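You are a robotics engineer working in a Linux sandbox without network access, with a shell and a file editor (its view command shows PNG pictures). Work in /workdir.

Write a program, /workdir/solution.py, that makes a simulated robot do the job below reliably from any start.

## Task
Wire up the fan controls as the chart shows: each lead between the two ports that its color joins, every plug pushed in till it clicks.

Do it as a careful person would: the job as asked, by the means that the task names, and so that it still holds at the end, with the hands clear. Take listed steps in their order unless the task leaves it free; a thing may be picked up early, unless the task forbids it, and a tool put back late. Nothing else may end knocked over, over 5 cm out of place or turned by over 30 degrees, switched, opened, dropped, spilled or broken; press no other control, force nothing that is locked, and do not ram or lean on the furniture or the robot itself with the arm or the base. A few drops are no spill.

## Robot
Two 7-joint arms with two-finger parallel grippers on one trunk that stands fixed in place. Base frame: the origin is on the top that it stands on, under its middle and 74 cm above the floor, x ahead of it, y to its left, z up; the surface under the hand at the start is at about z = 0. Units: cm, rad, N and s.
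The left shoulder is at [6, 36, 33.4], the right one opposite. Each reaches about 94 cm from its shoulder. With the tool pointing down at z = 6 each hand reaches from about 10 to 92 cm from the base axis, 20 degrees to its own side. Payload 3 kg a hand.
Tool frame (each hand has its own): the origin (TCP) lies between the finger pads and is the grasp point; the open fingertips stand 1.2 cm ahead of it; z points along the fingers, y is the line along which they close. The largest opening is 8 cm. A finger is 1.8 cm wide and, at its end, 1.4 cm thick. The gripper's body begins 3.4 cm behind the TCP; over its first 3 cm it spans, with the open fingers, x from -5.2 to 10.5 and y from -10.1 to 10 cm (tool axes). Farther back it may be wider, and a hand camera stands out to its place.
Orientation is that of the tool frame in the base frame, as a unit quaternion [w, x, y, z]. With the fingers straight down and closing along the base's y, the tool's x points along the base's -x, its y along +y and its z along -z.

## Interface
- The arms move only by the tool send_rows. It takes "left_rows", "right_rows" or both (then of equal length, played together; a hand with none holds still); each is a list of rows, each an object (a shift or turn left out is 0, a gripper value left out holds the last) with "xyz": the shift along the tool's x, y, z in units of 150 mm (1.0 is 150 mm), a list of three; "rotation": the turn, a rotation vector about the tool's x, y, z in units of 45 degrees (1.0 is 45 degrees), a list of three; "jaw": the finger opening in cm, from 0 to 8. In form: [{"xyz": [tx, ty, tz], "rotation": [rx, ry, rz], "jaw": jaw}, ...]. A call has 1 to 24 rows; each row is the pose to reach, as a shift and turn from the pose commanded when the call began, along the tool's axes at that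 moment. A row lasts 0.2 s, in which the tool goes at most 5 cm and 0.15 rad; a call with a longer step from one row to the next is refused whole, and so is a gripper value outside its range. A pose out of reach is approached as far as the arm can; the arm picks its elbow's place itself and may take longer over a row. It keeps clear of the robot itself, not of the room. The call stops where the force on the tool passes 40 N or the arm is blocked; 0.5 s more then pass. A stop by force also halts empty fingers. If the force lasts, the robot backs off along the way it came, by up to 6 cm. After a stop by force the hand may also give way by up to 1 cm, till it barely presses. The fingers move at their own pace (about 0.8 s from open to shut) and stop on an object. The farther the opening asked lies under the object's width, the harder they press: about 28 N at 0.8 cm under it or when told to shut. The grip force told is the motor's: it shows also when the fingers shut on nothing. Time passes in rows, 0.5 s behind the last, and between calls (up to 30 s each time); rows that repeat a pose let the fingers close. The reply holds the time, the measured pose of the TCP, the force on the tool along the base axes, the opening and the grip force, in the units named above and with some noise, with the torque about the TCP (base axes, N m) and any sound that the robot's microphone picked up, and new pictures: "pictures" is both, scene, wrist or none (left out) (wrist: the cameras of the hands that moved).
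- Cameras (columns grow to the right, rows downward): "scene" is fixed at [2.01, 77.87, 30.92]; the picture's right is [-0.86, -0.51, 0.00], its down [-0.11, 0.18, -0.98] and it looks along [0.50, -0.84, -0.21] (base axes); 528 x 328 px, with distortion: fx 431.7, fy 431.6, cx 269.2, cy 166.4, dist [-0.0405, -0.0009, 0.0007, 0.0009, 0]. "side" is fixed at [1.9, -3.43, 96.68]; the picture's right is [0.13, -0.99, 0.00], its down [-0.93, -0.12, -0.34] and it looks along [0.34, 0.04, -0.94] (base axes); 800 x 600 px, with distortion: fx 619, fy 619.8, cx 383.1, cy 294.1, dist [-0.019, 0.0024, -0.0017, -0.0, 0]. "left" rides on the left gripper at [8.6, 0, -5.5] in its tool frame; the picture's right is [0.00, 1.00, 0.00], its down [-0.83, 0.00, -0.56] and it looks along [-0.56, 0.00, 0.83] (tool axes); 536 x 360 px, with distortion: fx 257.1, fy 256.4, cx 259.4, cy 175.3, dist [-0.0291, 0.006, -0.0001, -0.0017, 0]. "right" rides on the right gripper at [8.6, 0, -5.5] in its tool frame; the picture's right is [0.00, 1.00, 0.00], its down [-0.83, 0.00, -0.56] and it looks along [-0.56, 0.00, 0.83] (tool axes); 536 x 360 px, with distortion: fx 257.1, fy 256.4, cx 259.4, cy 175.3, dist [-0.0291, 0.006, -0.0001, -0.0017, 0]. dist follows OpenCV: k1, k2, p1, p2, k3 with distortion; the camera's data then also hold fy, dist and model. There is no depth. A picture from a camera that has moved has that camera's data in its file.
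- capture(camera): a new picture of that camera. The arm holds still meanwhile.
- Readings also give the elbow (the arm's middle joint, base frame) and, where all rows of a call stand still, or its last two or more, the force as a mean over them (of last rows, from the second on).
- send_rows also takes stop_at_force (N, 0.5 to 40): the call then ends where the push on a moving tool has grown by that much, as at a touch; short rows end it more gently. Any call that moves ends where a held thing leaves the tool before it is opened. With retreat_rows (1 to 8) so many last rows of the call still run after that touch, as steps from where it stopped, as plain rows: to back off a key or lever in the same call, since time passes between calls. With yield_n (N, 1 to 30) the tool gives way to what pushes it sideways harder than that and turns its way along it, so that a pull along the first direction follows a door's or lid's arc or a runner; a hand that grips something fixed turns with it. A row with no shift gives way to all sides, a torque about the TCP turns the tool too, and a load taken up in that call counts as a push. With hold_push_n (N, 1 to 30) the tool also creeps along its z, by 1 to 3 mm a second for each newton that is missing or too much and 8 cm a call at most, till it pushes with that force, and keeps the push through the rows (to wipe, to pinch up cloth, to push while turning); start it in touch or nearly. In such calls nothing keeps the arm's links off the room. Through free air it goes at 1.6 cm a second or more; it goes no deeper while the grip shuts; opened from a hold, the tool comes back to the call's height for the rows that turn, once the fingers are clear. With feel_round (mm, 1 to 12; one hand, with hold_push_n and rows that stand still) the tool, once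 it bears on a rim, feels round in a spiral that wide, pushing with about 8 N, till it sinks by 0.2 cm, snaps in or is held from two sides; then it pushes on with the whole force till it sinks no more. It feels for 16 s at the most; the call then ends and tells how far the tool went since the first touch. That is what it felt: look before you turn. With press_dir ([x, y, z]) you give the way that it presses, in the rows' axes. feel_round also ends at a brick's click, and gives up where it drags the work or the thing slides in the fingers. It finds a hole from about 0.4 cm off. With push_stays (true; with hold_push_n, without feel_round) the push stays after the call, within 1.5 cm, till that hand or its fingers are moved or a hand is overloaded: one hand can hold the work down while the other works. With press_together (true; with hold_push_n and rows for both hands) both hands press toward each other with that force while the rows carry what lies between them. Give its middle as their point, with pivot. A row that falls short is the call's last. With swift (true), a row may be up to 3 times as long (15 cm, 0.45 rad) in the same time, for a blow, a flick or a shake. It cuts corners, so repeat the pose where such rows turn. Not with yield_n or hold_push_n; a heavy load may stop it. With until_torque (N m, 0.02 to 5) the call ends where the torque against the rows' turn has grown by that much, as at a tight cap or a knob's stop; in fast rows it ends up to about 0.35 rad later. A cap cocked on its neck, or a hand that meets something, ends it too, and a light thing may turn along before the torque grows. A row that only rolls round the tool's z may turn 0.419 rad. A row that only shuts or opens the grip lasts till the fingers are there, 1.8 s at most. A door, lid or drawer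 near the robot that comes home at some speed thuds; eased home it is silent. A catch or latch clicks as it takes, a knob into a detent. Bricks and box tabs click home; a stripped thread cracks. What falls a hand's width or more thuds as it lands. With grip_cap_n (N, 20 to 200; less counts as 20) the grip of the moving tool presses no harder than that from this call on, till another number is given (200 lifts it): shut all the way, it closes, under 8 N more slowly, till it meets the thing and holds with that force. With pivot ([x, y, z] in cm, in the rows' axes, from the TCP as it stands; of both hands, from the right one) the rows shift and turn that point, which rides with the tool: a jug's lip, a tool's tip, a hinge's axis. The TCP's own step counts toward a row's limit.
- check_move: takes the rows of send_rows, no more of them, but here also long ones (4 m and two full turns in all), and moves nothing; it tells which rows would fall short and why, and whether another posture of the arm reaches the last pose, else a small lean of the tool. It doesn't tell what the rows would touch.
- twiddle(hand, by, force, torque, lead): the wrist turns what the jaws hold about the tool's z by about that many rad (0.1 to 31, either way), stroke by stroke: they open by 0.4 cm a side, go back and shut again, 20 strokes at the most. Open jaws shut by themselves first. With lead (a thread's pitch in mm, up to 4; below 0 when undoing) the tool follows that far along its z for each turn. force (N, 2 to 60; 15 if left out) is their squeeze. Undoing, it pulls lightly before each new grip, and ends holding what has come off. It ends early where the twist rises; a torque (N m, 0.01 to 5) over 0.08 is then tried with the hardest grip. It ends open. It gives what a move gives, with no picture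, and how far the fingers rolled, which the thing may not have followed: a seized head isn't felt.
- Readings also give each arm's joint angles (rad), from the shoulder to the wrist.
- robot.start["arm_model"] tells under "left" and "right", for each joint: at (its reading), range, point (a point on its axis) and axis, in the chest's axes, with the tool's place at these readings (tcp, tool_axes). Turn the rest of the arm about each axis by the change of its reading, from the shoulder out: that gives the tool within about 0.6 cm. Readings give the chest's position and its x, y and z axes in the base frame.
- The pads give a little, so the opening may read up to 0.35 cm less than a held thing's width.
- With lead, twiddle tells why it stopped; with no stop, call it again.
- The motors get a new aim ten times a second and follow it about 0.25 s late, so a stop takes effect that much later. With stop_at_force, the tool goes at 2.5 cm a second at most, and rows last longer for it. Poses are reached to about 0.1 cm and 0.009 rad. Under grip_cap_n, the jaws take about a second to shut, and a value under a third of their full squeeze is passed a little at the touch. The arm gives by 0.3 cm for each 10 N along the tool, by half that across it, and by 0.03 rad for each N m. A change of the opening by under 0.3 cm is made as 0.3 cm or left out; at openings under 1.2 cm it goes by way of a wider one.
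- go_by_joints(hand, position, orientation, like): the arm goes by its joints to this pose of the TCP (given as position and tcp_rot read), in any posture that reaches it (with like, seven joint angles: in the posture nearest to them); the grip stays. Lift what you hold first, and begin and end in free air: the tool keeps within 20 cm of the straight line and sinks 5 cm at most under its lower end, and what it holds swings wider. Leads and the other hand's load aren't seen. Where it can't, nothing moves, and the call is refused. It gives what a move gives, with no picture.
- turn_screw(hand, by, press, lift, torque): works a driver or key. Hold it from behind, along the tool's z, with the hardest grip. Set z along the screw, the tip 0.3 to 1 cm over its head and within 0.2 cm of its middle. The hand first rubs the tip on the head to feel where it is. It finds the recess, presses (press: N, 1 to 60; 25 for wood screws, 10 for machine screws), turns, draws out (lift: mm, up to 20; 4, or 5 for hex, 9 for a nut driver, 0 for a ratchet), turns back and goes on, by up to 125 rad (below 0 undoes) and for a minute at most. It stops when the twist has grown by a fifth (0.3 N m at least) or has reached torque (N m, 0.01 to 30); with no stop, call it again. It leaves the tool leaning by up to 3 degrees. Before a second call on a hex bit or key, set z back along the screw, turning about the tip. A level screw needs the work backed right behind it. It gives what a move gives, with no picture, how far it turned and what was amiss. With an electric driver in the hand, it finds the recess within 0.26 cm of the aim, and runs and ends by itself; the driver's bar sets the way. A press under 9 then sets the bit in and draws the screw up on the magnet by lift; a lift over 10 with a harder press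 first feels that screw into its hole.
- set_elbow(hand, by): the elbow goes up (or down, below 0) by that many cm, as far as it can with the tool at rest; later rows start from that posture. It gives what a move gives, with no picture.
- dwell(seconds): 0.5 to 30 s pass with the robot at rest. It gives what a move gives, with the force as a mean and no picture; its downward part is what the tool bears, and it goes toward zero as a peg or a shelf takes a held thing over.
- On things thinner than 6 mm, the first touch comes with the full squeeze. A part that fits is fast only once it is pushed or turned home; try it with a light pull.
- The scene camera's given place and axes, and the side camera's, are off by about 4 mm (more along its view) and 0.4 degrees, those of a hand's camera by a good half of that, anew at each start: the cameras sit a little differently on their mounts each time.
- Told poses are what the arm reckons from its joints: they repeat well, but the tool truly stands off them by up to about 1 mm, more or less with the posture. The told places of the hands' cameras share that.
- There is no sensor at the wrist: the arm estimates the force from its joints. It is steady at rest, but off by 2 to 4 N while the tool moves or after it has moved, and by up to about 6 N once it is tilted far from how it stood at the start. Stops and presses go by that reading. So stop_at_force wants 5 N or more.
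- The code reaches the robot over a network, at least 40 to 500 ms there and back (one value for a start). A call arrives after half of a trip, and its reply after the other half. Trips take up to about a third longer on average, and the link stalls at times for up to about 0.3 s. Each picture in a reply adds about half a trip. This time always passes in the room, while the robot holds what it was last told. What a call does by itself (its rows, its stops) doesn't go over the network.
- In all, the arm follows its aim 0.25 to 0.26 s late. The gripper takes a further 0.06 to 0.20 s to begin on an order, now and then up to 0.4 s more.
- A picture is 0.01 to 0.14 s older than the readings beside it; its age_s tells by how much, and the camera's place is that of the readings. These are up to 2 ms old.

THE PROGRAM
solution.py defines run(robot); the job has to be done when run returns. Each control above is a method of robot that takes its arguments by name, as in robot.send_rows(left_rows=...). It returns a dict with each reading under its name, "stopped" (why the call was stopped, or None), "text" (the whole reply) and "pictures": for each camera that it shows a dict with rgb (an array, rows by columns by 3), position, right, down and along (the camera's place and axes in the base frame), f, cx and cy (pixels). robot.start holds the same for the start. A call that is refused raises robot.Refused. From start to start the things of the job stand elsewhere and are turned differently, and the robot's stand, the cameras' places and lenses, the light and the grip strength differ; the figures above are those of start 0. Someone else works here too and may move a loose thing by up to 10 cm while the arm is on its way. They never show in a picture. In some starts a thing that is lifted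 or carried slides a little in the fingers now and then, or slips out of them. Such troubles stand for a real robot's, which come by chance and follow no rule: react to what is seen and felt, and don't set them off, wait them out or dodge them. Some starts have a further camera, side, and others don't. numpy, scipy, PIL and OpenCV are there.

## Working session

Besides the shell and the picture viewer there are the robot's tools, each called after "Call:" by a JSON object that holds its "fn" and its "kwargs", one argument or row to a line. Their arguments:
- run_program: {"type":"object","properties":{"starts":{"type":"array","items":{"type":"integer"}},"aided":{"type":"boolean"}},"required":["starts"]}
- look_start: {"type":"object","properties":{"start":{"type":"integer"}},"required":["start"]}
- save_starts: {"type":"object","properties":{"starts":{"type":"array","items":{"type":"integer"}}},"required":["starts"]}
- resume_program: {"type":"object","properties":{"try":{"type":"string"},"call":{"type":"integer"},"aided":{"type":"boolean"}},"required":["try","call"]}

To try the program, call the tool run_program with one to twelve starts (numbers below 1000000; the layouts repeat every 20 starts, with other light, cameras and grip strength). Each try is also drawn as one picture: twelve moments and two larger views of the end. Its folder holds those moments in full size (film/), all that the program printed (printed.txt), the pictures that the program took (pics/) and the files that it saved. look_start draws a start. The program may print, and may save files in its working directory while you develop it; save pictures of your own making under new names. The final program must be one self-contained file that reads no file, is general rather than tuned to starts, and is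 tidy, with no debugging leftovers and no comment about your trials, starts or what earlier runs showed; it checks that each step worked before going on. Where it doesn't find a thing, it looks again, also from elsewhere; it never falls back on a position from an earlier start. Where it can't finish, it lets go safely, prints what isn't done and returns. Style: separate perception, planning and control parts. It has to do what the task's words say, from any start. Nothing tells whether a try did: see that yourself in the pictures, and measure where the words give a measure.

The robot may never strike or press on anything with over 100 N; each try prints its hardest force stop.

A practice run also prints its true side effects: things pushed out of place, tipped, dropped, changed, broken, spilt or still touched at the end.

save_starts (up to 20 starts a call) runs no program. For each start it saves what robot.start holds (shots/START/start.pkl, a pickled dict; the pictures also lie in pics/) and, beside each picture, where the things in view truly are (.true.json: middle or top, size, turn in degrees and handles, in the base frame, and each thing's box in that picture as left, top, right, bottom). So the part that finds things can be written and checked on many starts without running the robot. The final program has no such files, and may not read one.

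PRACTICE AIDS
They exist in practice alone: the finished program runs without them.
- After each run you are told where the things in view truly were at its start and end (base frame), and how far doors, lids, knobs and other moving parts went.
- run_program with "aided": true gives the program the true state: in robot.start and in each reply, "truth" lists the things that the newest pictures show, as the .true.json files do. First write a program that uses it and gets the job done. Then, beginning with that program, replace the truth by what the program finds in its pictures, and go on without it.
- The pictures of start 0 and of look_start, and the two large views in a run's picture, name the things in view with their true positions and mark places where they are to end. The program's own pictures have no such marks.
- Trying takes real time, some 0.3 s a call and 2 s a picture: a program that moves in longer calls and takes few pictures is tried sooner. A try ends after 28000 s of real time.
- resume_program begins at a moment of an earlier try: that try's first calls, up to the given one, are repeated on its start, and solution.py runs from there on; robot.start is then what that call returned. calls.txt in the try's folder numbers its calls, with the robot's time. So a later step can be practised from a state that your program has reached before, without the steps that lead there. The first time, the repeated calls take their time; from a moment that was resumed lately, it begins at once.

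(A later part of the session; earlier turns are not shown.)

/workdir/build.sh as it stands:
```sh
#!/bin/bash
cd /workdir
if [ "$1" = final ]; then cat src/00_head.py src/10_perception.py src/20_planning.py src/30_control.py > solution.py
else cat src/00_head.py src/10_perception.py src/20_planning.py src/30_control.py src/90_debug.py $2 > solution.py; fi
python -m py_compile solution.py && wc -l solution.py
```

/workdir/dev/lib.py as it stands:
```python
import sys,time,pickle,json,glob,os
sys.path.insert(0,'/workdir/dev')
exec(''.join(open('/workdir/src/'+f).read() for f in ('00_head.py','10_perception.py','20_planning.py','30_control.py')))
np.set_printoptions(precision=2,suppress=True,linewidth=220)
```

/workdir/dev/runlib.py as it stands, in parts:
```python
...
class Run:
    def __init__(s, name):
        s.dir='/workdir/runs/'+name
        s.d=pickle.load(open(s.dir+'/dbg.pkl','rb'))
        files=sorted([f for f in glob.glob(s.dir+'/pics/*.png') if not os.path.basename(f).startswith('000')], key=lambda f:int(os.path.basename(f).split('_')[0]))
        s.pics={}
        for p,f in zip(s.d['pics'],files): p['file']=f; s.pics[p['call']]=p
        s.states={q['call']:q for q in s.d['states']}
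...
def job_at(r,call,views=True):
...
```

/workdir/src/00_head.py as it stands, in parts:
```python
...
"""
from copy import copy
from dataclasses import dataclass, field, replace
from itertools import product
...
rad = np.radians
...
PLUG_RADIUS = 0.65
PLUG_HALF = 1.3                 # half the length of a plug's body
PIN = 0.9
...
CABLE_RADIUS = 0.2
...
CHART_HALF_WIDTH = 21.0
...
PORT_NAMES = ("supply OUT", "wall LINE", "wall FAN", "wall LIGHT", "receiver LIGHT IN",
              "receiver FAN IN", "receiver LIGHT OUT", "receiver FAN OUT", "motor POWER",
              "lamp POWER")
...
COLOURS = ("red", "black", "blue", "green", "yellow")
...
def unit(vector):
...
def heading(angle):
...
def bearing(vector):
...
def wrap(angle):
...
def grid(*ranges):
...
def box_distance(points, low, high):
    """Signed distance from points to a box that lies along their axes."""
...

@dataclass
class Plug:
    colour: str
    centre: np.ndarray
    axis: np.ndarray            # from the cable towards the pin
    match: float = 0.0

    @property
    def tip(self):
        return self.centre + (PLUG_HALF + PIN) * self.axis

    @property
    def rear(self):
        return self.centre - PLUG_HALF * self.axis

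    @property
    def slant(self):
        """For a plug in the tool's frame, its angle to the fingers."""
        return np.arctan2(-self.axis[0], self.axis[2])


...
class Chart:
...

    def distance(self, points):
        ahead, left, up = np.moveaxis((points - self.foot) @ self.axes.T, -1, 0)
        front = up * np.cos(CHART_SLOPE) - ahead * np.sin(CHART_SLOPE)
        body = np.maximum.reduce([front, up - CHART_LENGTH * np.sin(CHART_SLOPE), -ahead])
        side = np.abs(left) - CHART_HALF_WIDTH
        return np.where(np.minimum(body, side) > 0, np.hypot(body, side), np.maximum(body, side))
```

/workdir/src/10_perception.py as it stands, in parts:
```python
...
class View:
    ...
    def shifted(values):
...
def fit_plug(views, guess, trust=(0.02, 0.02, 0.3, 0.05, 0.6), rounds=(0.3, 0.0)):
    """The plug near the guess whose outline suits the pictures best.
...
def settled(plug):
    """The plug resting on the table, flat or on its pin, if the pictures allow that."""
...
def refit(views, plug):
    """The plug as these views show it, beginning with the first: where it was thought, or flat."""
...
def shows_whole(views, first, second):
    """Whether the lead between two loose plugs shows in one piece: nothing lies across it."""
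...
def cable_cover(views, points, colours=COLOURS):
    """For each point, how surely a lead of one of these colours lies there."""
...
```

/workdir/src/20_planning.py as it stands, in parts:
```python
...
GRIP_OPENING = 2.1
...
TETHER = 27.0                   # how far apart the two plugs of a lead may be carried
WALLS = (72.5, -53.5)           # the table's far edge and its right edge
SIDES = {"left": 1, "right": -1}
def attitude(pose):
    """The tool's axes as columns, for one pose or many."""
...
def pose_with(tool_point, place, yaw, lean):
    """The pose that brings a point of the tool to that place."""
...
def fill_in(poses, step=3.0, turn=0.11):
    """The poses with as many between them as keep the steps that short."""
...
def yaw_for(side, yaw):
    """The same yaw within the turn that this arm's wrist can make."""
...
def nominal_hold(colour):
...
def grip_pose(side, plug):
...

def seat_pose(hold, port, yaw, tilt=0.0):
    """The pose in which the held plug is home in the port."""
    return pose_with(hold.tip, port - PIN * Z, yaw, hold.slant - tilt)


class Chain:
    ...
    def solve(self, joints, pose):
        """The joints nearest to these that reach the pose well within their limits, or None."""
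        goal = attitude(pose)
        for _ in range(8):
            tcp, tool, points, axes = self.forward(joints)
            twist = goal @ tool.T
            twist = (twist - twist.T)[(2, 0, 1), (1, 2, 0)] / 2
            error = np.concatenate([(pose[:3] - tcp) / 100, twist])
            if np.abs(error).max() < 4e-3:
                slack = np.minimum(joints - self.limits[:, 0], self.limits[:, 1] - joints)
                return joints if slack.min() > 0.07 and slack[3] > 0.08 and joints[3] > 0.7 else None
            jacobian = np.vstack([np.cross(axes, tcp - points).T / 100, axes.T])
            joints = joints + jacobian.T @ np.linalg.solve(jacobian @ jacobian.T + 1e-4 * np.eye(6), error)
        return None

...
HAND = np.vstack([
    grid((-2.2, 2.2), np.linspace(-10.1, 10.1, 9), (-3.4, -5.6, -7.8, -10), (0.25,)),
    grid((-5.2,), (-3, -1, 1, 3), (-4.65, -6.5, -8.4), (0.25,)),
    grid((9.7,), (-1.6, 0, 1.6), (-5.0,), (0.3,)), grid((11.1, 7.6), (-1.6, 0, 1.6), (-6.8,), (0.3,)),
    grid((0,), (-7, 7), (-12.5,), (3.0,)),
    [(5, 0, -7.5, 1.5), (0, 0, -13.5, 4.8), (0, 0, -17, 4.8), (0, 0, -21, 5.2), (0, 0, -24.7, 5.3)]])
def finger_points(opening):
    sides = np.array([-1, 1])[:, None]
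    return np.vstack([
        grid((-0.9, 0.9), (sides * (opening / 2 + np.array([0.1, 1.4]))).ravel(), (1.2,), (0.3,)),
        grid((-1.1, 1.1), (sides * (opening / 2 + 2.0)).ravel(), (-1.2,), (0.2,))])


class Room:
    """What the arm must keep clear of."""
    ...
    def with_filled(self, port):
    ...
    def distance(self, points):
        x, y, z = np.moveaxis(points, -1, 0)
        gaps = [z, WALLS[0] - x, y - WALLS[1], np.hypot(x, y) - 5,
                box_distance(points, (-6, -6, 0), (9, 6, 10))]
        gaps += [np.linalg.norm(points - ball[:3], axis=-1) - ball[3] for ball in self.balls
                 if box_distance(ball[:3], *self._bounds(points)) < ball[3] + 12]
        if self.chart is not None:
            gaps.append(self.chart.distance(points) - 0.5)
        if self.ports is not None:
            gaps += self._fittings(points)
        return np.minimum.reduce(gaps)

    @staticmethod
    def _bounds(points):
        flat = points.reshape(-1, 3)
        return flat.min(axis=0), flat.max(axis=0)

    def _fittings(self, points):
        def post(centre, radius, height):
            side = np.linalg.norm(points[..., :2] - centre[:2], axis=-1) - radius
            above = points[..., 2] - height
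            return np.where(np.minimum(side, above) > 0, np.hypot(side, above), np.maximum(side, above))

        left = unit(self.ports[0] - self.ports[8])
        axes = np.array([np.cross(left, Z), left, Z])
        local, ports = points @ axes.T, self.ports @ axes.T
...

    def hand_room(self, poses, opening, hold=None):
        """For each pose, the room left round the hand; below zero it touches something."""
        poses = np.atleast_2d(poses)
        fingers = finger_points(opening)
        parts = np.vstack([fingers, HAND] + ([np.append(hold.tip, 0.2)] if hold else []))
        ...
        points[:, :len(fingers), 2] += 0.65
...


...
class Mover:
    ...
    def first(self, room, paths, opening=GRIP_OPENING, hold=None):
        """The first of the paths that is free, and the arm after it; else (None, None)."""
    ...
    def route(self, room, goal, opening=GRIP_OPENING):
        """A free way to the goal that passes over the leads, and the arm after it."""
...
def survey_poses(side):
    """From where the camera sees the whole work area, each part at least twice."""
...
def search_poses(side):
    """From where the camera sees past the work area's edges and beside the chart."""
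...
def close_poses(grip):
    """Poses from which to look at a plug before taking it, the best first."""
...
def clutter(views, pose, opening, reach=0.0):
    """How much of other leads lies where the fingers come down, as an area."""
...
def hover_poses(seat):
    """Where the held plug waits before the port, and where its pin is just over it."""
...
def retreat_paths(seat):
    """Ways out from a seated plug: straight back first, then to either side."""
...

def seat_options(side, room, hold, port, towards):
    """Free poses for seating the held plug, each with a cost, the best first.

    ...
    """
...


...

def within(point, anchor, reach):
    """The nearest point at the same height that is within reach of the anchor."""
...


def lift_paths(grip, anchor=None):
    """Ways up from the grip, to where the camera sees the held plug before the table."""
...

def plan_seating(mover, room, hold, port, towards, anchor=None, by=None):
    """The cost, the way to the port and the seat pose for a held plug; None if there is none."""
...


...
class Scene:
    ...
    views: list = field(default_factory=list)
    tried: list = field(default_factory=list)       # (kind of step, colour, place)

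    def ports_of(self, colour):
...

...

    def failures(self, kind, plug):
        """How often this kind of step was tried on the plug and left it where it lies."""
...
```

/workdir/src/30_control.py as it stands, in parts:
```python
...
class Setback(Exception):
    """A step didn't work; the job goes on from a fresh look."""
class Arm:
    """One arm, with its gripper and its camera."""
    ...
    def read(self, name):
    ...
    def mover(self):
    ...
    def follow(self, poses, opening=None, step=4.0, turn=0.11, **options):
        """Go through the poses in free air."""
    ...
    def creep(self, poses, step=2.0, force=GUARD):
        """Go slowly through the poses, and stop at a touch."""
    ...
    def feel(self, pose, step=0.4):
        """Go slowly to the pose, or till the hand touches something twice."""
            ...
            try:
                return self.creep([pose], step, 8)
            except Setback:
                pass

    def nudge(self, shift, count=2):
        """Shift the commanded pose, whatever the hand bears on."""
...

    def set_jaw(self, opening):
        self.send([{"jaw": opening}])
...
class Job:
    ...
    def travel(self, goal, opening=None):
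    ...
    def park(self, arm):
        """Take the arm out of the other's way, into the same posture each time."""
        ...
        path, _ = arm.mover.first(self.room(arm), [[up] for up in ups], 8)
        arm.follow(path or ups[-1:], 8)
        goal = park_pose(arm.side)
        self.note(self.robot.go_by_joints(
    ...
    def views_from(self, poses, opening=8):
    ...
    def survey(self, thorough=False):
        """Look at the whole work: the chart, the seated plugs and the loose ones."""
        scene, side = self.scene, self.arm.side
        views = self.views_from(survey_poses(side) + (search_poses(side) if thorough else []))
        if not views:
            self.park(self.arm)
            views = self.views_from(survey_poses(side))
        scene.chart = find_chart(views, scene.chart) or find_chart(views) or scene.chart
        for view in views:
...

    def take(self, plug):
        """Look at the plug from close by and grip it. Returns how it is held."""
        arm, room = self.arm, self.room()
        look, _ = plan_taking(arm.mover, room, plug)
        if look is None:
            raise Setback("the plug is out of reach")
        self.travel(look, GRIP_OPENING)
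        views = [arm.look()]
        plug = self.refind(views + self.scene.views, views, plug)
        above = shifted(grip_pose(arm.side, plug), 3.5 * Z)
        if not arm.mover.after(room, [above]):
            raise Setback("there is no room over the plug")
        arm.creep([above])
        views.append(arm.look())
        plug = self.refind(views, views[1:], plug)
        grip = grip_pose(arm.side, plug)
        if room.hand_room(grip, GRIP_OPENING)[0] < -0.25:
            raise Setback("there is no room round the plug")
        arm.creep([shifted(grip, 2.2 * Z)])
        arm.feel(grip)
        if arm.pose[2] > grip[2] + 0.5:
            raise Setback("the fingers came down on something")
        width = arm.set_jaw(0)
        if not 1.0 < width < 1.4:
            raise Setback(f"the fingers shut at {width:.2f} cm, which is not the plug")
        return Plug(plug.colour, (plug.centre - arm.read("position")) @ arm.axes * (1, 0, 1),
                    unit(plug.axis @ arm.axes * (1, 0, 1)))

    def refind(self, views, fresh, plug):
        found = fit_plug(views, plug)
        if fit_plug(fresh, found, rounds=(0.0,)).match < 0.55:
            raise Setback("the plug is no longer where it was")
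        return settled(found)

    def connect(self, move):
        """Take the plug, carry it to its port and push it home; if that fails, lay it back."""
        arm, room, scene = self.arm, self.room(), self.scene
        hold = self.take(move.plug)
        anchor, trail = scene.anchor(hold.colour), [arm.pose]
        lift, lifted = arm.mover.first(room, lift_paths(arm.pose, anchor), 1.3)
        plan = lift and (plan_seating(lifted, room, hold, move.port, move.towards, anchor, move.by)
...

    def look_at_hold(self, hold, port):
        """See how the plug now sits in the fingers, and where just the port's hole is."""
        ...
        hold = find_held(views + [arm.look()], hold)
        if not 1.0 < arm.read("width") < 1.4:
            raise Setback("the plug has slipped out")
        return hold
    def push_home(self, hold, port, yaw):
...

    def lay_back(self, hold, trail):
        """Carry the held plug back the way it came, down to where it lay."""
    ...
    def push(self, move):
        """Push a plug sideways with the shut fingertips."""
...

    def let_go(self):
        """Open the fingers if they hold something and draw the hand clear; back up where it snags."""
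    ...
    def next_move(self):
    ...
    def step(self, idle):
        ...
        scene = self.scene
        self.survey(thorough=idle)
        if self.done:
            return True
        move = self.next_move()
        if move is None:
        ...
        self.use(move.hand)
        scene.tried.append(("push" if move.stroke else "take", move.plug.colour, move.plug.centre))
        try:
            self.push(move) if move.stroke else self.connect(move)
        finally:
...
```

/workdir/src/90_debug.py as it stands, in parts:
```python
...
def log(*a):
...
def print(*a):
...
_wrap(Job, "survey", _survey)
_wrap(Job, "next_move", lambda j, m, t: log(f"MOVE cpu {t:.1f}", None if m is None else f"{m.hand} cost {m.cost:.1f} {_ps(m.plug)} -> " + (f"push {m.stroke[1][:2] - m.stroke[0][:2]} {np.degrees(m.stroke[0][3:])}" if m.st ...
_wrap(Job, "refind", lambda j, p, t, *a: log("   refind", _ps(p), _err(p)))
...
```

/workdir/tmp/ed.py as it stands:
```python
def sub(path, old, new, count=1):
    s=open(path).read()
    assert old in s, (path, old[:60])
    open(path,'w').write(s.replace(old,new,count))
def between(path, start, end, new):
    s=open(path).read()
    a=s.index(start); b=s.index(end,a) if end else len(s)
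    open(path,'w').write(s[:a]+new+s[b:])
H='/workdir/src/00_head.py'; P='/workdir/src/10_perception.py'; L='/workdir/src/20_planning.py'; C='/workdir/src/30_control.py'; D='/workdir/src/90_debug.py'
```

View /workdir/tmp/a.png

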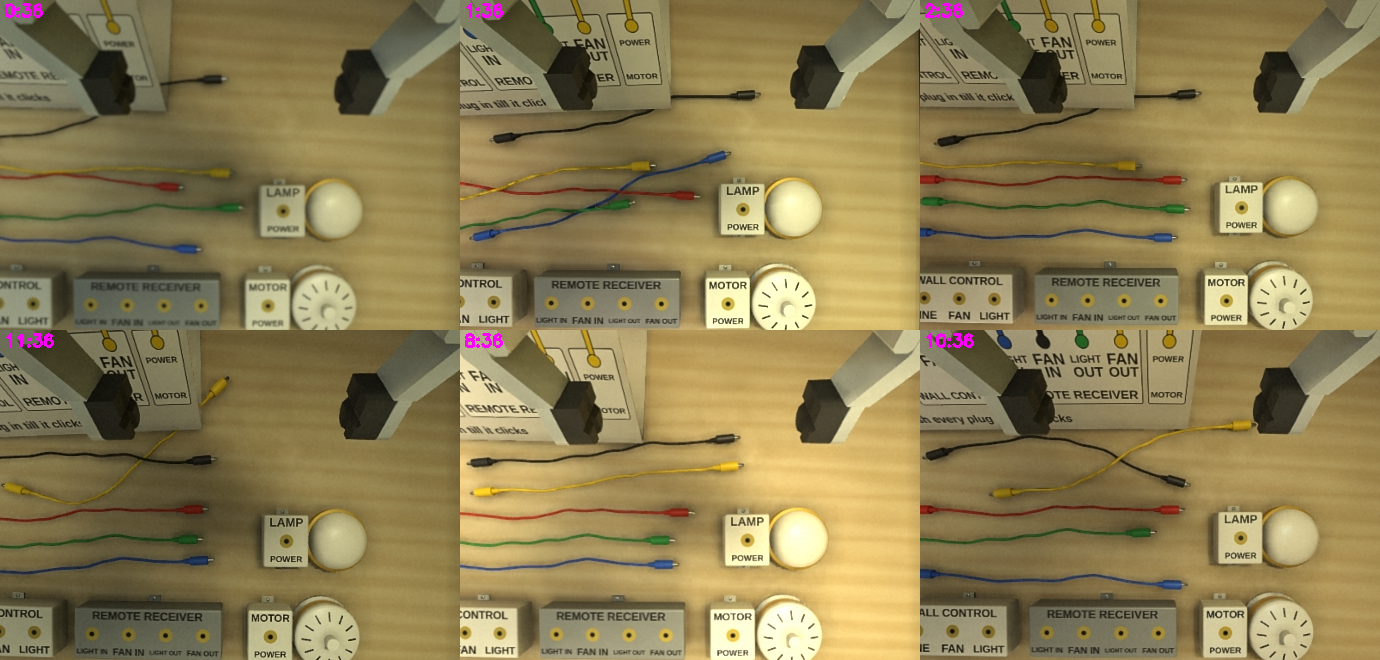

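```bash
cd /workdir && rm -rf tmp/src_v16 && cp -r src tmp/src_v16 && cd tmp && python - <<'E'
from ed import *
sub(L,'''WALLS = (72.5''','''SPAN = 24.0                     # how far from a port the free plug of its lead is laid
HANG_HEIGHT = 43.0              # held this high, a lead hangs clear of the fittings
TOUCH_HEIGHT = 34.0             # held this high, it stands on its lower plug
HANG_BACK = 6.0                 # how far behind the fingers it hangs
WALLS = (72.5''')
sub(L,'''def seat_pose(hold''','''def tips_down(place, yaw, lean):
    """The pose in which the fingertips all but touch the table at that place."""
    height = 0.9 * abs(np.sin(lean)) + 0.08
    return pose_with(np.array([0, 0, 1.2]), np.append(place[:2], height), yaw, lean)


def seat_pose(hold''')
sub(L,'''        goal = attitude(pose)
        for _ in range(8):''','''        goal = attitude(pose)
        if -self.side * pose[3] > rad(215):
            return None
        for _ in range(8):''')
sub(L,'''    grid((-5.2,), (-3, -1, 1, 3), (-4.65, -6.5, -8.4), (0.25,)),''',
'''    grid((-5.4,), np.linspace(-3, 3, 6), np.linspace(-4.65, -8.4, 8), (0.4,)),''')
sub(L,'''        grid((-0.9, 0.9), (sides * (opening / 2 + np.array([0.1, 1.4]))).ravel(), (1.2,), (0.3,)),''',
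'''        grid((-0.9, 0, 0.9), (sides * (opening / 2 + np.array([0.1, 1.4]))).ravel(), (1.2,), (0.3,)),''')
sub(L,'''    def distance(self, points):
        x, y, z''','''    def with_plugs(self, plugs):
        balls = [np.append(plug.centre + along * plug.axis, PLUG_RADIUS)
                 for plug in plugs for along in (-0.9, 0, 0.9)]
        return Room([*self.balls, *balls], self.ports, self.chart, self.filled)

    def without(self, port):
        return Room(self.balls, self.ports, self.chart, set(self.filled) - {port})

    def distance(self, points, off_chart=0.5):
        x, y, z''')
sub(L,'''        gaps += [np.linalg.norm(points - ball[:3], axis=-1) - ball[3] for ball in self.balls
                 if box_distance(ball[:3], *self._bounds(points)) < ball[3] + 12]
        if self.chart is not None:
            gaps.append(self.chart.distance(points) - 0.5)''','''        low, high = points.reshape(-1, 3).min(axis=0), points.reshape(-1, 3).max(axis=0)
        gaps += [np.linalg.norm(points - ball[:3], axis=-1) - ball[3] for ball in self.balls
                 if box_distance(ball[:3], low, high) < ball[3] + 8]
        if self.chart is not None:
            gaps.append(self.chart.distance(points) - off_chart)''')
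between(L,'''    @staticmethod
    def _bounds''','''    def _fittings''','')
between(L,'''        poses = np.atleast_2d(poses)
        fingers =''','''

@dataclass
class Mover''','''        def placed(parts):
            return poses[:, None, :3] + parts[:, :3] @ attitude(poses).transpose(0, 2, 1)

        poses, fingers = np.atleast_2d(poses), finger_points(opening)
        body = np.vstack([HAND] + ([np.append(hold.tip, 0.2)] if hold else []))
        room = (self.distance(placed(body)) - body[:, 3]).min(axis=1)
        tips = (self.distance(placed(fingers) + PLUG_RADIUS * Z, 0) - fingers[:, 3]).min(axis=1)
        return np.where(tips < 0, np.minimum(room, tips), room)
''')
between(L,'''def seat_options(''','''def within(''','''def free_seats(side, room, hold, port):
    """The poses in which there is room to seat the held plug, each with a cost."""
    yaws = yaw_for(side, rad(np.arange(-75, 76, 5)))
    options = []
    for tilt in (0, 4, -4):
        seats = np.array([seat_pose(hold, room.ports[port], yaw, rad(tilt)) for yaw in yaws])
        rooms = np.min([room.hand_room(seats + np.append(lift * Z, (0, 0)), 1.3) for lift in (0, 1.6)], axis=0)
        options += [(0.5 * abs(seat[3]) + 0.1 * abs(tilt) + 1.5 * max(0.6 - space, 0), seat)
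                    for seat, space in zip(seats, rooms) if space > 0.02]
    return options


def rank_seats(options, towards):
    """The seats, the best first, for a lead that runs to that point: the hand shouldn't cross it."""
    def crossing(seat):
        return 1.2 * max(rad(75) - abs(wrap(bearing(towards - seat[:3]) - seat[3])), 0)

    return sorted(((cost + crossing(seat), seat) for cost, seat in options), key=lambda option: option[0])


def laying_path(start, mate, place, seat):
    """Lift the lead till it hangs, stand its other plug on the place and tip that over."""
    apart = wrap(bearing(place - seat[:3]) - seat[3])
    yaw = seat[3] - np.sign(apart) * max(np.pi / 2 - abs(apart), 0)
    lifted = np.array([*(0.3 * start[:2] + 0.7 * mate[:2]), HANG_HEIGHT, start[3], 0])
    over = np.array([*(place + HANG_BACK * heading(yaw))[:2], HANG_HEIGHT, yaw, 0])
    tipped = np.array([*(0.4 * over[:2] + 0.6 * seat[:2]), 0.8 * TOUCH_HEIGHT, yaw, rad(20)])
    return [lifted, over, shifted(over, (TOUCH_HEIGHT - HANG_HEIGHT) * Z), tipped]


def carry_paths(wait, tether):
    """Ways to where a plug waits before its port, within reach of its lead's other end."""
    for height, back, lean in ((3, 8, 30), (0, 9, 30), (0, 5, 20), (8, 9, 35), (8, 3, 30)):
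        before = shifted(wait, back * heading(wait[3]) + height * Z, lean=-rad(lean))
        before[:3] = within(before[:3], tether, TETHER)
        yield [before, wait]


''')
between(L,'''def plan_seating(''','''@dataclass
class Scene''','''def plan_seating(mover, room, hold, move):
    """The way to the move's port and the seat pose for a lifted plug; (None, None) if there is none."""
    seats = rank_seats(free_seats(mover.chain.side, room, hold, move.port), move.other_end)
    for _, seat in seats[:6] + seats[6:30:4]:
        wait, hover = hover_poses(seat)
        laying = [] if move.mate is None else laying_path(mover.pose, move.mate, move.other_end, seat)
        paths = [laying + path for path in carry_paths(wait, move.other_end)]
        path, there = mover.first(room, paths, 1.3, hold)
        seated = there and there.after(room, [hover, seat], 1.3)
        if seated and seated.first(room, retreat_paths(seat)[:4])[0]:
            return path, seat
    return None, None


def plan_unplugging(mover, room, move):
    """The way in to a seated plug, and the arm holding it; (None, None) if there is none."""
    seats = free_seats(mover.chain.side, room, nominal_hold(move.plug.colour), move.port)
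    for _, seat in rank_seats(seats, move.mate)[:20:2]:
        for path in retreat_paths(seat)[:4]:
            _, there = mover.route(room, path[-1])
            path = [*path[::-1], seat]
            holding = there and there.after(room, path[1:], 2.6)
            if holding:
                return path, holding
    return None, None


''')
between(L,'''    def failures(self''',None,'''    def others(self, plug):
        return [other for other in self.plugs if other is not plug]

    def failures(self, kind, plug):
        """How often this kind of move was tried on the plug and left it where it is."""
        return sum(entry[:2] == (kind, plug.colour) and np.linalg.norm(entry[2] - plug.centre) < 1.5
                   for entry in self.tried)

    def beside_chart(self, plug):
        """Whether the plug lies past the chart's corner, so that its lead may run under that."""
        ahead, left, _ = self.chart.axes @ (plug.centre - self.chart.foot)
        return ahead > -1.2 and abs(left) > CHART_HALF_WIDTH

    def delay(self, plug):
        """A cost that puts the leads in order: the one begun, those on top, those near the row."""
        if self.anchor(plug.colour) is not None:
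            return -6.0
        mate = self.mate(plug)
        if mate is None:
            return 6.0
        ahead = (plug.centre[0] + mate.centre[0]) / 2 - self.ports[:-1, 0].mean()
        return (0.15 * ahead + 2.5 * (not shows_whole(self.views, plug, mate))
                + 12 * self.beside_chart(mate))


@dataclass
class Move:
    """One thing to do with a plug.

    "seat" takes a loose plug to a port, and "reseat" a seated one out and back in; both lay
    the lead's other plug down on the way, if that is loose. "push" and "drag" bring a plug
    to where it can be taken.
    """
    kind: str
    cost: float
    plug: Plug
    port: int = None
    mate: np.ndarray = None         # where the lead's other plug lies, if it is loose
    other_end: np.ndarray = None    # where that one will be once this one is seated
    stroke: list = None             # the poses of a push or a drag
    opening: float = 0.0
    hand: str = ""


def pick_rooms(room, plugs):
    """For each plug, the room left round a hand that takes it."""
    grips = np.array([grip_pose(1, plug) for plug in plugs])
    return np.minimum(room.hand_room(grips, GRIP_OPENING),
                      room.hand_room(grips + (0, 0, 3.5, 0, 0), GRIP_OPENING))


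def awkwardness(scene, room, colour, place, angle):
    """A cost for a plug's coming to lie about so: how hard it may then be to take."""
    place = np.append(place[:2], PLUG_RADIUS)
    likely = [Plug(colour, place + shift, heading(angle + turn))
              for shift in (0 * X, 1.2 * X, -1.2 * X, 2.4 * X, -2.4 * X, 2 * Y, -2 * Y)
              for turn in rad((-18, 0, 18))]
    near = sum(max(1 - np.linalg.norm(other.centre - place) / 6.5, 0)
               for other in scene.plugs if other.colour != colour)
    return 4 * np.mean(pick_rooms(room, likely) < 0) + 5 * near


def resting_places(scene, room, colour, other_end):
    """Places before the row for a plug that points away from its lead's other end, with costs."""
    for angle in rad(np.arange(-120, 121, 6)):
        place = np.append((other_end + SPAN * heading(angle))[:2], PLUG_RADIUS)
        if scene.ports[:-1, 0].mean() + 9 < place[0] < scene.chart.foot[0] - 4:
            yield awkwardness(scene, room, colour, place, angle), place


def landings(scene, room, port):
    """The best places for a lead's second plug while its first goes to this port, with costs."""
    colour, target = scene.wiring[port], scene.ports[port]
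    seats = free_seats(1, room, nominal_hold(colour), port)
    if not seats:
        return []
    onward = bearing(scene.ports[sum(scene.ports_of(colour)) - port] - target)
    options = []
    for cost, place in resting_places(scene, room.with_filled(port), colour, target):
        twist = abs(bearing(place - target) - 2 * onward)     # too much of it coils the finished lead
        options.append((cost + rank_seats(seats, place)[0][0] + 1.5 * max(twist - rad(150), 0), place))
    return sorted(options, key=lambda option: option[0])[:3]


def shuts_out(scene, room, port):
    """Whether a plug in this port would leave no way into another empty port."""
    hold, after = nominal_hold(""), room.with_filled(port)
    return any(not free_seats(1, after, hold, other)
               for other in range(len(scene.ports)) if other != port and other not in scene.filled
               and np.linalg.norm(scene.ports[other] - scene.ports[port]) < 20)


def seating_moves(scene, plug, ports, places):
    anchor, mate = scene.anchor(plug.colour), scene.mate(plug)
    cost = min(3 * clutter(scene.views, grip_pose(1, plug), GRIP_OPENING, 0.3), 3)
    for port in ports:
        if anchor is not None:
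            yield Move("seat", cost, plug, port, other_end=anchor)
            continue
        start = mate.centre if mate else plug.centre - 30 * plug.axis
        for extra, place in places[port]:
            yield Move("seat", cost + extra + 0.02 * np.linalg.norm(place - start), plug, port, start, place)


def reseating_moves(scene, room, port):
    """Ways to lay a begun lead's loose plug down anew, by taking its seated one out."""
    colour, room = scene.wiring[port], room.without(port)
    seated = Plug(colour, scene.ports[port] + PLUG_HALF * Z, -Z)
    mate = scene.mate(seated)
    start = mate.centre if mate else scene.ports[port] + 15 * X
    for extra, place in landings(scene, room, port):
        yield Move("reseat", extra + (-1.5 if mate else 4), seated, port, start, place)


def pushing_moves(scene, room, plug):
    """Pushes with shut fingers that bring the plug to where it can be taken."""
    level = unit(plug.axis * (1, 1, 0))
    others = [colour for colour in COLOURS if colour != plug.colour]
    for sense, length in product((-1, 1), (2.5, 4, 6, 8, 11)):
        way = sense * np.cross(Z, level)
        risk = awkwardness(scene, room, plug.colour, plug.centre + length * way, bearing(level))
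        if risk > 2.5:
            continue
        swept = (plug.centre * (1, 1, 0) + CABLE_RADIUS * Z
                 + grid(np.arange(-1.4, 1.5, 0.4), np.arange(0.7, length + 2.6, 0.2)) @ [level, way])
        piled = 0.08 * (cable_cover(scene.views, swept, others) > 0.6).sum()
        for flip, lean in product((0, np.pi), (-12, 0, 15)):
            start = tips_down(plug.centre - 0.3 * level - (PLUG_RADIUS + 1.25) * way,
                              bearing(way) + flip, rad(lean))
            stroke = [start, shifted(start, (length + 0.35) * way)]
            if room.hand_room(fill_in([shifted(start, 5 * Z), *stroke]), 0).min() > 0:
                yield Move("push", 1.8 + 0.6 * risk + 2 * piled + 0.05 * length + 0.01 * abs(lean)
                           + 3 * clutter(scene.views, start, 0), plug, stroke=stroke)


def dragging_moves(scene, room, plug):
    """Grips from whichever side is free that bring the plug to where it can be taken."""
    angle, anchor = bearing(plug.axis), scene.anchor(plug.colour)
    grips = []
    for skew, flip, lean in product(rad(np.arange(-60, 61, 15)), (0, np.pi), rad((0, -15, 15, -28, 28))):
        grip = tips_down(plug.centre, angle + skew + flip, lean)
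        opening = GRIP_OPENING + 0.2 + 3.4 * abs(np.sin(skew))
        if room.hand_room([grip, shifted(grip, 4 * Z)], opening).min() > 0:
            cost = 1.3 * abs(skew) + 0.7 * abs(lean) + min(2 * clutter(scene.views, grip, opening), 2)
            grips.append((cost, grip, opening, skew))
    places = []
    for place in grid(scene.chart.foot[0] - np.array([9, 11, 13.5]), plug.centre[1] + np.arange(-9, 10, 3), (0,)):
        far = np.linalg.norm((place - plug.centre)[:2])
        if far > 3 and (anchor is None or np.linalg.norm(place - anchor) < TETHER):
            places.append((awkwardness(scene, room, plug.colour, place, angle) + 0.04 * far, place))
    best = [sorted(options, key=lambda option: option[0])[:count] for options, count in ((grips, 6), (places, 3))]
    for (cost, grip, opening, skew), (extra, place) in product(*best):
        end = shifted(grip, (place - plug.centre) * (1, 1, 0) + 0.15 * Z, yaw=-skew)
        halfway = shifted(grip, (end[:3] - grip[:3]) / 2)
        for lift in (2, 6):
            stroke = [grip, *(shifted(pose, lift * Z) for pose in (grip, halfway, end)), end]
            if room.hand_room(fill_in(stroke), opening).min() > 0:
                yield Move("drag", 2.0 + cost + 0.6 * extra + 0.1 * lift, plug, stroke=stroke, opening=opening)
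                break


def possible_moves(scene):
    room = Room([], scene.ports, scene.chart, scene.filled)
    empty = [port for port in range(len(scene.ports)) if port not in scene.filled]
    ready = [port for port in empty if not shuts_out(scene, room, port)]
    places = {port: landings(scene, room, port) for port in ready if scene.anchor(scene.wiring[port]) is None}
    for plug in scene.plugs:
        around, ports = room.with_plugs(scene.others(plug)), scene.ports_of(plug.colour)
        options = []
        free = pick_rooms(around, [plug])[0] > 0 and not scene.beside_chart(plug)
        if free:
            options += seating_moves(scene, plug, [port for port in ports if port in ready], places)
        crowded = clutter(scene.views, grip_pose(1, plug), GRIP_OPENING, 0.3) > 0.5
        if (not free or crowded or scene.failures("seat", plug)) and plug.centre[2] < 2.2:
            for moves in (pushing_moves, dragging_moves):
                options += sorted(moves(scene, around, plug), key=lambda move: move.cost)[:8]
        delay = scene.delay(plug) + 8 * any(port in empty and port not in ready for port in ports)
        for move in options:
            yield replace(move, cost=move.cost + delay + 2 * (move.kind == "push" and scene.beside_chart(plug)))
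    for port in scene.filled:
        if sum(scene.ports_of(scene.wiring[port])) - port in empty:
            yield from reseating_moves(scene, room, port)


def plan_taking(mover, room, plug):
    """The pose to look at the plug from, and the arm holding it; (None, None) if it can't."""
    grip = grip_pose(mover.chain.side, plug)
    for look in close_poses(grip):
        _, there = mover.route(room, look)
        holding = there and there.after(room, [shifted(grip, 3.5 * Z), grip])
        if holding:
            return look, holding
    return None, None


def plan_carrying(mover, room, hold, move):
    """For a plug just gripped, the whole way to its port and the seat pose; else (None, None)."""
    if move.kind == "reseat":
        lifts = [[shifted(mover.pose, 6 * Z), shifted(mover.pose, 14 * Z + 5 * heading(mover.pose[3]), lean=-0.6)]]
    else:
        lifts = lift_paths(mover.pose, move.other_end if move.mate is None else None)
    lift, lifted = mover.first(room, lifts, 1.3)
    path, seat = plan_seating(lifted, room, hold, move) if lift else (None, None)
    return path and lift + path, seat


def plan_laying_down(scene, mover, room, hold, other_end):
    """A way to put the held plug down where it can be taken again, or None."""
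    places = sorted(resting_places(scene, room, hold.colour, other_end),
                    key=lambda option: option[0] + 0.05 * np.linalg.norm(option[1] - mover.pose[:3]))
    for _, place in places[:8]:
        yaw = yaw_for(mover.chain.side, bearing(place - other_end))
        down = pose_with(hold.centre, place + 0.3 * Z, yaw, hold.slant - np.pi / 2)
        above = shifted(down, 13 * Z - 3 * heading(yaw), lean=rad(25))
        path = [shifted(mover.pose, np.clip(14 - mover.pose[2], 0, 6) * Z), above, shifted(down, 2.5 * Z), down]
        if mover.after(room, path, GRIP_OPENING):
            return path
    return None


def stroke_for(side, stroke):
    """The stroke within the turn of this arm's wrist."""
    return [shifted(pose, 0 * Z, yaw_for(side, stroke[0][3]) - stroke[0][3]) for pose in stroke]


def is_feasible(move, mover, room):
    if move.stroke:
        stroke = stroke_for(mover.chain.side, move.stroke)
        _, there = mover.route(room, shifted(stroke[0], 8 * Z), move.opening)
        return bool(there and there.after(room, stroke, move.opening))
    if move.kind == "reseat":
        room = room.without(move.port)
        _, holding = plan_unplugging(mover, room, move)
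    else:
        _, holding = plan_taking(mover, room, move.plug)
    return bool(holding and plan_carrying(holding, room, nominal_hold(move.plug.colour), move)[0])


def choose_move(scene, arms):
    """The cheapest move that an arm can make. arms: hand -> (Mover, Room), the ready one first."""
    moves = [replace(move, cost=move.cost + 2.5 * scene.failures(move.kind, move.plug))
             for move in possible_moves(scene) if scene.failures(move.kind, move.plug) < 4]
    for move in sorted(moves, key=lambda move: move.cost):
        yaw = wrap(move.stroke[0][3] if move.stroke else bearing(move.plug.axis))
        for hand in sorted(arms, key=lambda hand: rad(25) < SIDES[hand] * yaw):
            if is_feasible(move, *arms[hand]):
                return replace(move, hand=hand)
    return None
''')
sub(L,'''    tried: list = field(default_factory=list)       # (kind of step, colour, place)''','''    tried: list = field(default_factory=list)       # (kind of move, colour, place)''')

# control
sub(C,'''        arm.follow(path or ups[-1:], 8)
''','''        with suppress(Setback):
            arm.follow(path or ups[-1:], 8)
''')
sub(H,'from copy import copy\n','from contextlib import suppress\nfrom copy import copy\n')
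sub(C,'''            try:
                return self.creep([pose], step, 8)
            except Setback:
                pass
''','''            with suppress(Setback):
                return self.creep([pose], step, 8)
''')
sub(C,'''    def set_jaw(self''','''    @property
    def holds_plug(self):
        return 1.0 < self.read("width") < 1.4

    def in_hand(self, plug):
        """The plug in the tool's frame, once the fingers have shut on it."""
        return Plug(plug.colour, (plug.centre - self.read("position")) @ self.axes * (1, 0, 1),
                    unit(plug.axis @ self.axes * (1, 0, 1)))

    def set_jaw(self''')
sub(C,'''        scene, side = self.scene, self.arm.side
        views = self.views_from(survey_poses(side) + (search_poses(side) if thorough else []))
        if not views:
            self.park(self.arm)
            views = self.views_from(survey_poses(side))
''','''        scene, side = self.scene, self.arm.side
        self.park(self.arm)
        views = self.views_from(survey_poses(side) + (search_poses(side) if thorough else []))
''')
between(C,'''    def take(self, plug)''','''    def look_at_hold''','''    def take(self, plug):
        """Look at the plug from close by and grip it. Returns how it is held."""
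        arm, room = self.arm, self.room()
        look, _ = plan_taking(arm.mover, room, plug)
        if look is None:
            raise Setback("the plug is out of reach")
        self.travel(look, GRIP_OPENING)
        views = [arm.look()]
        plug = self.refind(views + self.scene.views, plug)
        above = shifted(grip_pose(arm.side, plug), 3.5 * Z)
        if not arm.mover.after(room, [above]):
            raise Setback("there is no room over the plug")
        arm.creep([above])
        plug = self.refind([arm.look()] + views, plug)
        grip = grip_pose(arm.side, plug)
        if room.hand_room(grip, GRIP_OPENING)[0] < -0.35:
            raise Setback("there is no room round the plug")
        self.come_down(grip)
        return self.grip(plug)

    def refind(self, views, plug):
        """The plug as the first of the views, a fresh one, and the others show it."""
        found = refit(views, plug)
        if fit_plug(views[:1], found, rounds=(0.0,)).match < 0.55:
            raise Setback("the plug is no longer where it was")
        return settled(found)

    def come_down(self, pose):
        self.arm.creep([shifted(pose, 2.2 * Z)])
        self.arm.feel(pose)
        if self.arm.pose[2] > pose[2] + 0.5:
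            raise Setback("the fingers came down on something")

    def grip(self, plug):
        width = self.arm.set_jaw(0)
        if not self.arm.holds_plug:
            raise Setback(f"the fingers shut at {width:.2f} cm, which is not the plug")
        return self.arm.in_hand(plug)

    def unplug(self, move):
        """Grip a seated plug and pull it out. Returns how it is held."""
        arm = self.arm
        path, _ = plan_unplugging(arm.mover, self.room().without(move.port), move)
        if path is None:
            raise Setback("the seated plug is out of reach")
        self.travel(path[0], 2.6)
        arm.creep(path[1:], step=1.0)
        hold = self.grip(move.plug)
        free = arm.read("force")[2]
        while arm.pose[2] < path[-1][2] + PIN + 0.4:
            if arm.nudge(0.2 * Z) or free - arm.read("force")[2] > 33 or not arm.holds_plug:
                arm.nudge(0.018 * (arm.read("force")[2] - free) * Z)
                raise Setback("the plug doesn't come out")
        self.scene.filled.discard(move.port)
        return hold

    def connect(self, move):
        """Take the plug, carry it to its port and push it home; if that fails, lay it down."""
        arm = self.arm
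        hold = self.unplug(move) if move.kind == "reseat" else self.take(move.plug)
        other_end = move.other_end if move.mate is None else move.mate
        try:
            path, seat = plan_carrying(arm.mover, self.room(), hold, move)
            if path is None:
                raise Setback("the plug can't be brought to its port as it is held")
            for pose in path:
                arm.creep([pose])
                if pose[2] >= HANG_HEIGHT:
                    other_end = move.other_end
            hold = self.look_at_hold(hold, move.port)
            self.push_home(hold, move.port, seat[3])
        except Setback:
            if arm.holds_plug and arm.pose[2] > 2.5:
                self.lay_down(hold, other_end)
            raise
        self.scene.filled.add(move.port)

''')
sub(C,'''        if not 1.0 < arm.read("width") < 1.4:
            raise Setback("the plug has slipped out")''','''        if not arm.holds_plug:
            raise Setback("the plug has slipped out")''')
between(C,'''    def lay_back(''','''    def let_go''','''    def lay_down(self, hold, other_end):
        path = plan_laying_down(self.scene, self.arm.mover, self.room(), hold, other_end)
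        if path:
            with suppress(Setback):
                self.arm.creep(path[:-1])
                self.arm.feel(path[-1])

    def sweep(self, move):
        """Push a plug aside with the shut fingertips, or grip it and drag it there."""
        arm = self.arm
        stroke = stroke_for(arm.side, move.stroke)
        self.travel(shifted(stroke[0], 8 * Z), move.opening)
        shift = (self.refind([arm.look()] + self.scene.views, move.plug).centre - move.plug.centre) * (1, 1, 0)
        start = shifted(stroke[0], shift)
        if self.room().hand_room(start, move.opening)[0] < -0.35:
            raise Setback("there is no room round the plug")
        self.come_down(start)
        if move.kind == "push":
            arm.feel(shifted(stroke[1], shift + (arm.pose[2] - start[2]) * Z), step=0.5)
            arm.creep([shifted(arm.pose, 0.5 * unit(stroke[0][:3] - stroke[1][:3]) + 0.3 * Z)])
        elif arm.set_jaw(0) > 0.9:
            with suppress(Setback):
                arm.creep(stroke[1:-1], force=8)
            arm.feel(np.array([*arm.pose[:2], stroke[-1][2], *arm.pose[3:]]))
            arm.set_jaw(min(float(arm.read("width")) + 1.2, 8))

''')
sub(C,'''        scene.tried.append(("push" if move.stroke else "take", move.plug.colour, move.plug.centre))
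        try:
            self.push(move) if move.stroke else self.connect(move)''','''        scene.tried.append((move.kind, move.plug.colour, move.plug.centre))
        try:
            self.sweep(move) if move.stroke else self.connect(move)''')
sub(C,'''        self.survey(thorough=idle)
''','''        self.survey(thorough=idle)
        if not idle and len(scene.filled) + len(scene.plugs) < len(PORT_NAMES):
            self.survey(thorough=True)
''')
sub(D,'''(f"push {m.stroke[1][:2] - m.stroke[0][:2]} {np.degrees(m.stroke[0][3:])}" if m.stroke else f"port {m.port} towards {m.towards} by {m.by}")))''','''(f"{m.kind} {m.stroke[-1][:2] - m.stroke[0][:2]} {np.degrees(m.stroke[0][3:])} open {m.opening:.1f}" if m.stroke else f"port {m.port} {m.kind} end {m.other_end} mate {m.mate}")))''')
E
cd /workdir && ./build.sh && cat > dev/tp2.py <<'E'
from runlib import *
def ms(m): return m and f"{m.hand} {m.kind} {m.cost:.1f} {m.plug.colour} {m.plug.centre[:2].round(1)} {np.degrees(bearing(m.plug.axis)):.0f} "+(f"by {(m.stroke[-1]-m.stroke[0])[:2].round(1)} yl {np.degrees(m.stroke[0][3:]).round()} op {m.opening:.1f}" if m.stroke else f"port {m.port} end {m.other_end[:2].round(1)}")
if __name__=='__main__':
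  for name in sys.argv[1].split(','):
    r=Run(name); S=sorted(r.states)
    for c in ([S[int(a)] if abs(int(a))<25 else int(a) for a in sys.argv[2:]] or S[:1]):
        j=job_at(r,c); j.scene.tried=[t for t in j.scene.tried if t[0]!='take']; t=time.time(); m=j.next_move()
        print(name,c,sorted(j.scene.filled),'%.1fs'%(time.time()-t), ms(m),flush=True)
E
cd dev && python tp2.py 016_start0,016_start1,016_start2,016_start3,016_start4,016_start7,016_start10,016_start11,016_start19 0 -1
```

```text
1846 solution.py
016_start0 36 [] 7.4s left seat 3.1 red [ 42.1 -10.4] -94 port 1 end [43.8 33.7]
016_start0 559 [0, 1, 3, 4, 6, 8, 9] 3.7s right drag -2.2 yellow [38.9 -7.2] -9 by [ 2.3 -6. ] yl [-9.  0.] op 2.3
016_start1 36 [] 8.8s left seat 5.4 red [ 40.8 -18.6] -92 port 0 end [42.2  8.6]
016_start1 389 [0, 1, 2, 3, 4, 7, 8] 2.2s left reseat 4.5 black [26.1 12.5] -180 port 2 end [42.2 -5.4]
016_start2 36 [] 9.8s right seat 2.7 blue [34.5 15.4] 91 port 3 end [46.7 -9.5]
016_start2 647 [0, 1, 2, 3, 4, 6, 7, 8, 9] 1.3s left reseat 2.3 black [26.   7.5] -180 port 2 end [42.1 25.4]
016_start3 36 [] 9.1s left seat 5.4 red [ 41.  -15.5] -92 port 1 end [42.  35.4]
016_start3 465 [0, 2, 3, 5, 6, 7, 8, 9] 2.4s left drag -1.9 blue [ 32.6 -17.5] -79 by [9. 6.] yl [-19.  15.] op 5.2
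016_start4 36 [] 8.8s right seat 2.4 blue [32.5 19.3] 94 port 3 end [46.6 -4.3]
016_start4 403 [0, 2, 3, 4, 5, 7] 3.6s left drag -2.5 red [40.3 16.4] -51 by [4. 9.] yl [-6.  0.] op 4.7
016_start7 36 [] 6.7s left seat 2.3 blue [ 36.5 -10.8] -86 port 4 end [40.1 19. ]
016_start7 440 [0, 1, 2, 3, 4, 5, 6, 7] 2.2s right drag -2.7 yellow [ 45.  -24.4] -36 by [0.2 9. ] yl [-6. 15.] op 4.0
016_start10 36 [] 5.4s right seat 1.6 blue [33.  13.9] 89 port 3 end [ 43.8 -13.5]
016_start10 434 [0, 1, 2, 3, 5, 6, 7, 8, 9] 1.5s left drag -3.0 blue [ 33.1 -23.6] -66 by [7.8 6. ] yl [-66. -15.] op 2.3
016_start11 36 [] 6.8s right seat 1.9 blue [33.3 21.8] 94 port 3 end [45.4 -6.6]
016_start11 332 [0, 1, 3, 4, 6, 7] 2.7s left reseat -0.7 green [ 26.  -10.5] -180 port 6 end [42.1  7.4]
016_start19 33 [] 8.9s left seat 2.2 blue [ 32.8 -23.4] -92 port 4 end [46.7  1.5]
016_start19 473 [0, 1, 2, 3, 4, 5, 7, 8, 9] 1.5s right drag -2.0 green [ 31.3 -13.8] 61 by [11.6  0. ] yl [ 1. 15.] op 5.2
```

```bash
cd /workdir && sed -i "s|if not os.path.basename(f).startswith('000')\]|if not os.path.basename(f).startswith('000') and ('left' in os.path.basename(f) or 'right' in os.path.basename(f))]|" dev/runlib.py && cat > tmp/exp2.py <<'E'
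_creep = Arm.creep; _K = [0]
def _creep2(a, poses, *x, **k):
    _creep(a, poses, *x, **k)
    if a.holds_plug and poses[-1][2] > 26.5 and _K[0] < 12:
        _K[0] += 1
        a.job.robot.capture(camera="scene")
        c = a.job.scene.tried[-1][1]
        log("   hang", a.pose[:3], np.degrees(a.pose[3:]).round(), [(t["centre"], t.get("tilt")) for t in _T[0] if t["name"] == c + " plug"])
Arm.creep = _creep2
E
cat > tmp/sum.py <<'E'
import sys,re
def summ(run):
    out=[];cur='';last=''
    for l in open(f'/workdir/runs/{run}/dbg.txt'):
        n=l.split(']')[0][1:]
        l=re.sub(r'\s+',' ',l)
        m=re.search(r'MOVE cpu \S+ (\w)\w+ cost (\S+) (\w{3})\w* \[ ?(\S+) (\S+) (\S+) ?\] yaw (\S+) dip (\S+) m \S+ -> (port \d|push|drag)(.*)',l)
        if m:
            out.append(cur); by='RE' if 'reseat' in m[10] else ''; last=''
            cur=f"{n}{m[1].upper()} {m[3]}({float(m[4]):.0f},{float(m[5]):.0f},{m[7]})>{by}{m[9][-1] if 'port' in m[9] else m[9]}"
        elif 'MOVE' in l: out.append(cur); cur=f'{n} none'
        elif 'press False' in l: cur+='x'
        elif 'press True' in l: cur+='!'
        elif 'Trying again' in l:
            t=' <'+l.split('again: ')[1][:46].strip().replace('the ','')+'>'
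            cur+=t if t!=last else '"'; last=t
        elif 'heard' in l and 'snap' not in l and 'heard None' not in l: cur+=' '+l.split('heard ')[1].split(' stopped')[0]
        elif 'MISSING' in l: cur+=' M'+l.split()[-1]
        elif 'stop at' in l and 'guard None' in l: cur+=f' HARD@{n}'
        elif 'stop at' in l and 'guard 12' in l: cur+=f' stop@{n}'
        elif 'Traceback' in l: cur+=' TRACEBACK'
    print(run,'|'.join(out+[cur]))
for r in sys.argv[2:]: summ(f'{sys.argv[1]}_start{r}')
E
./build.sh x tmp/exp2.py
```

```text
1855 solution.py
```

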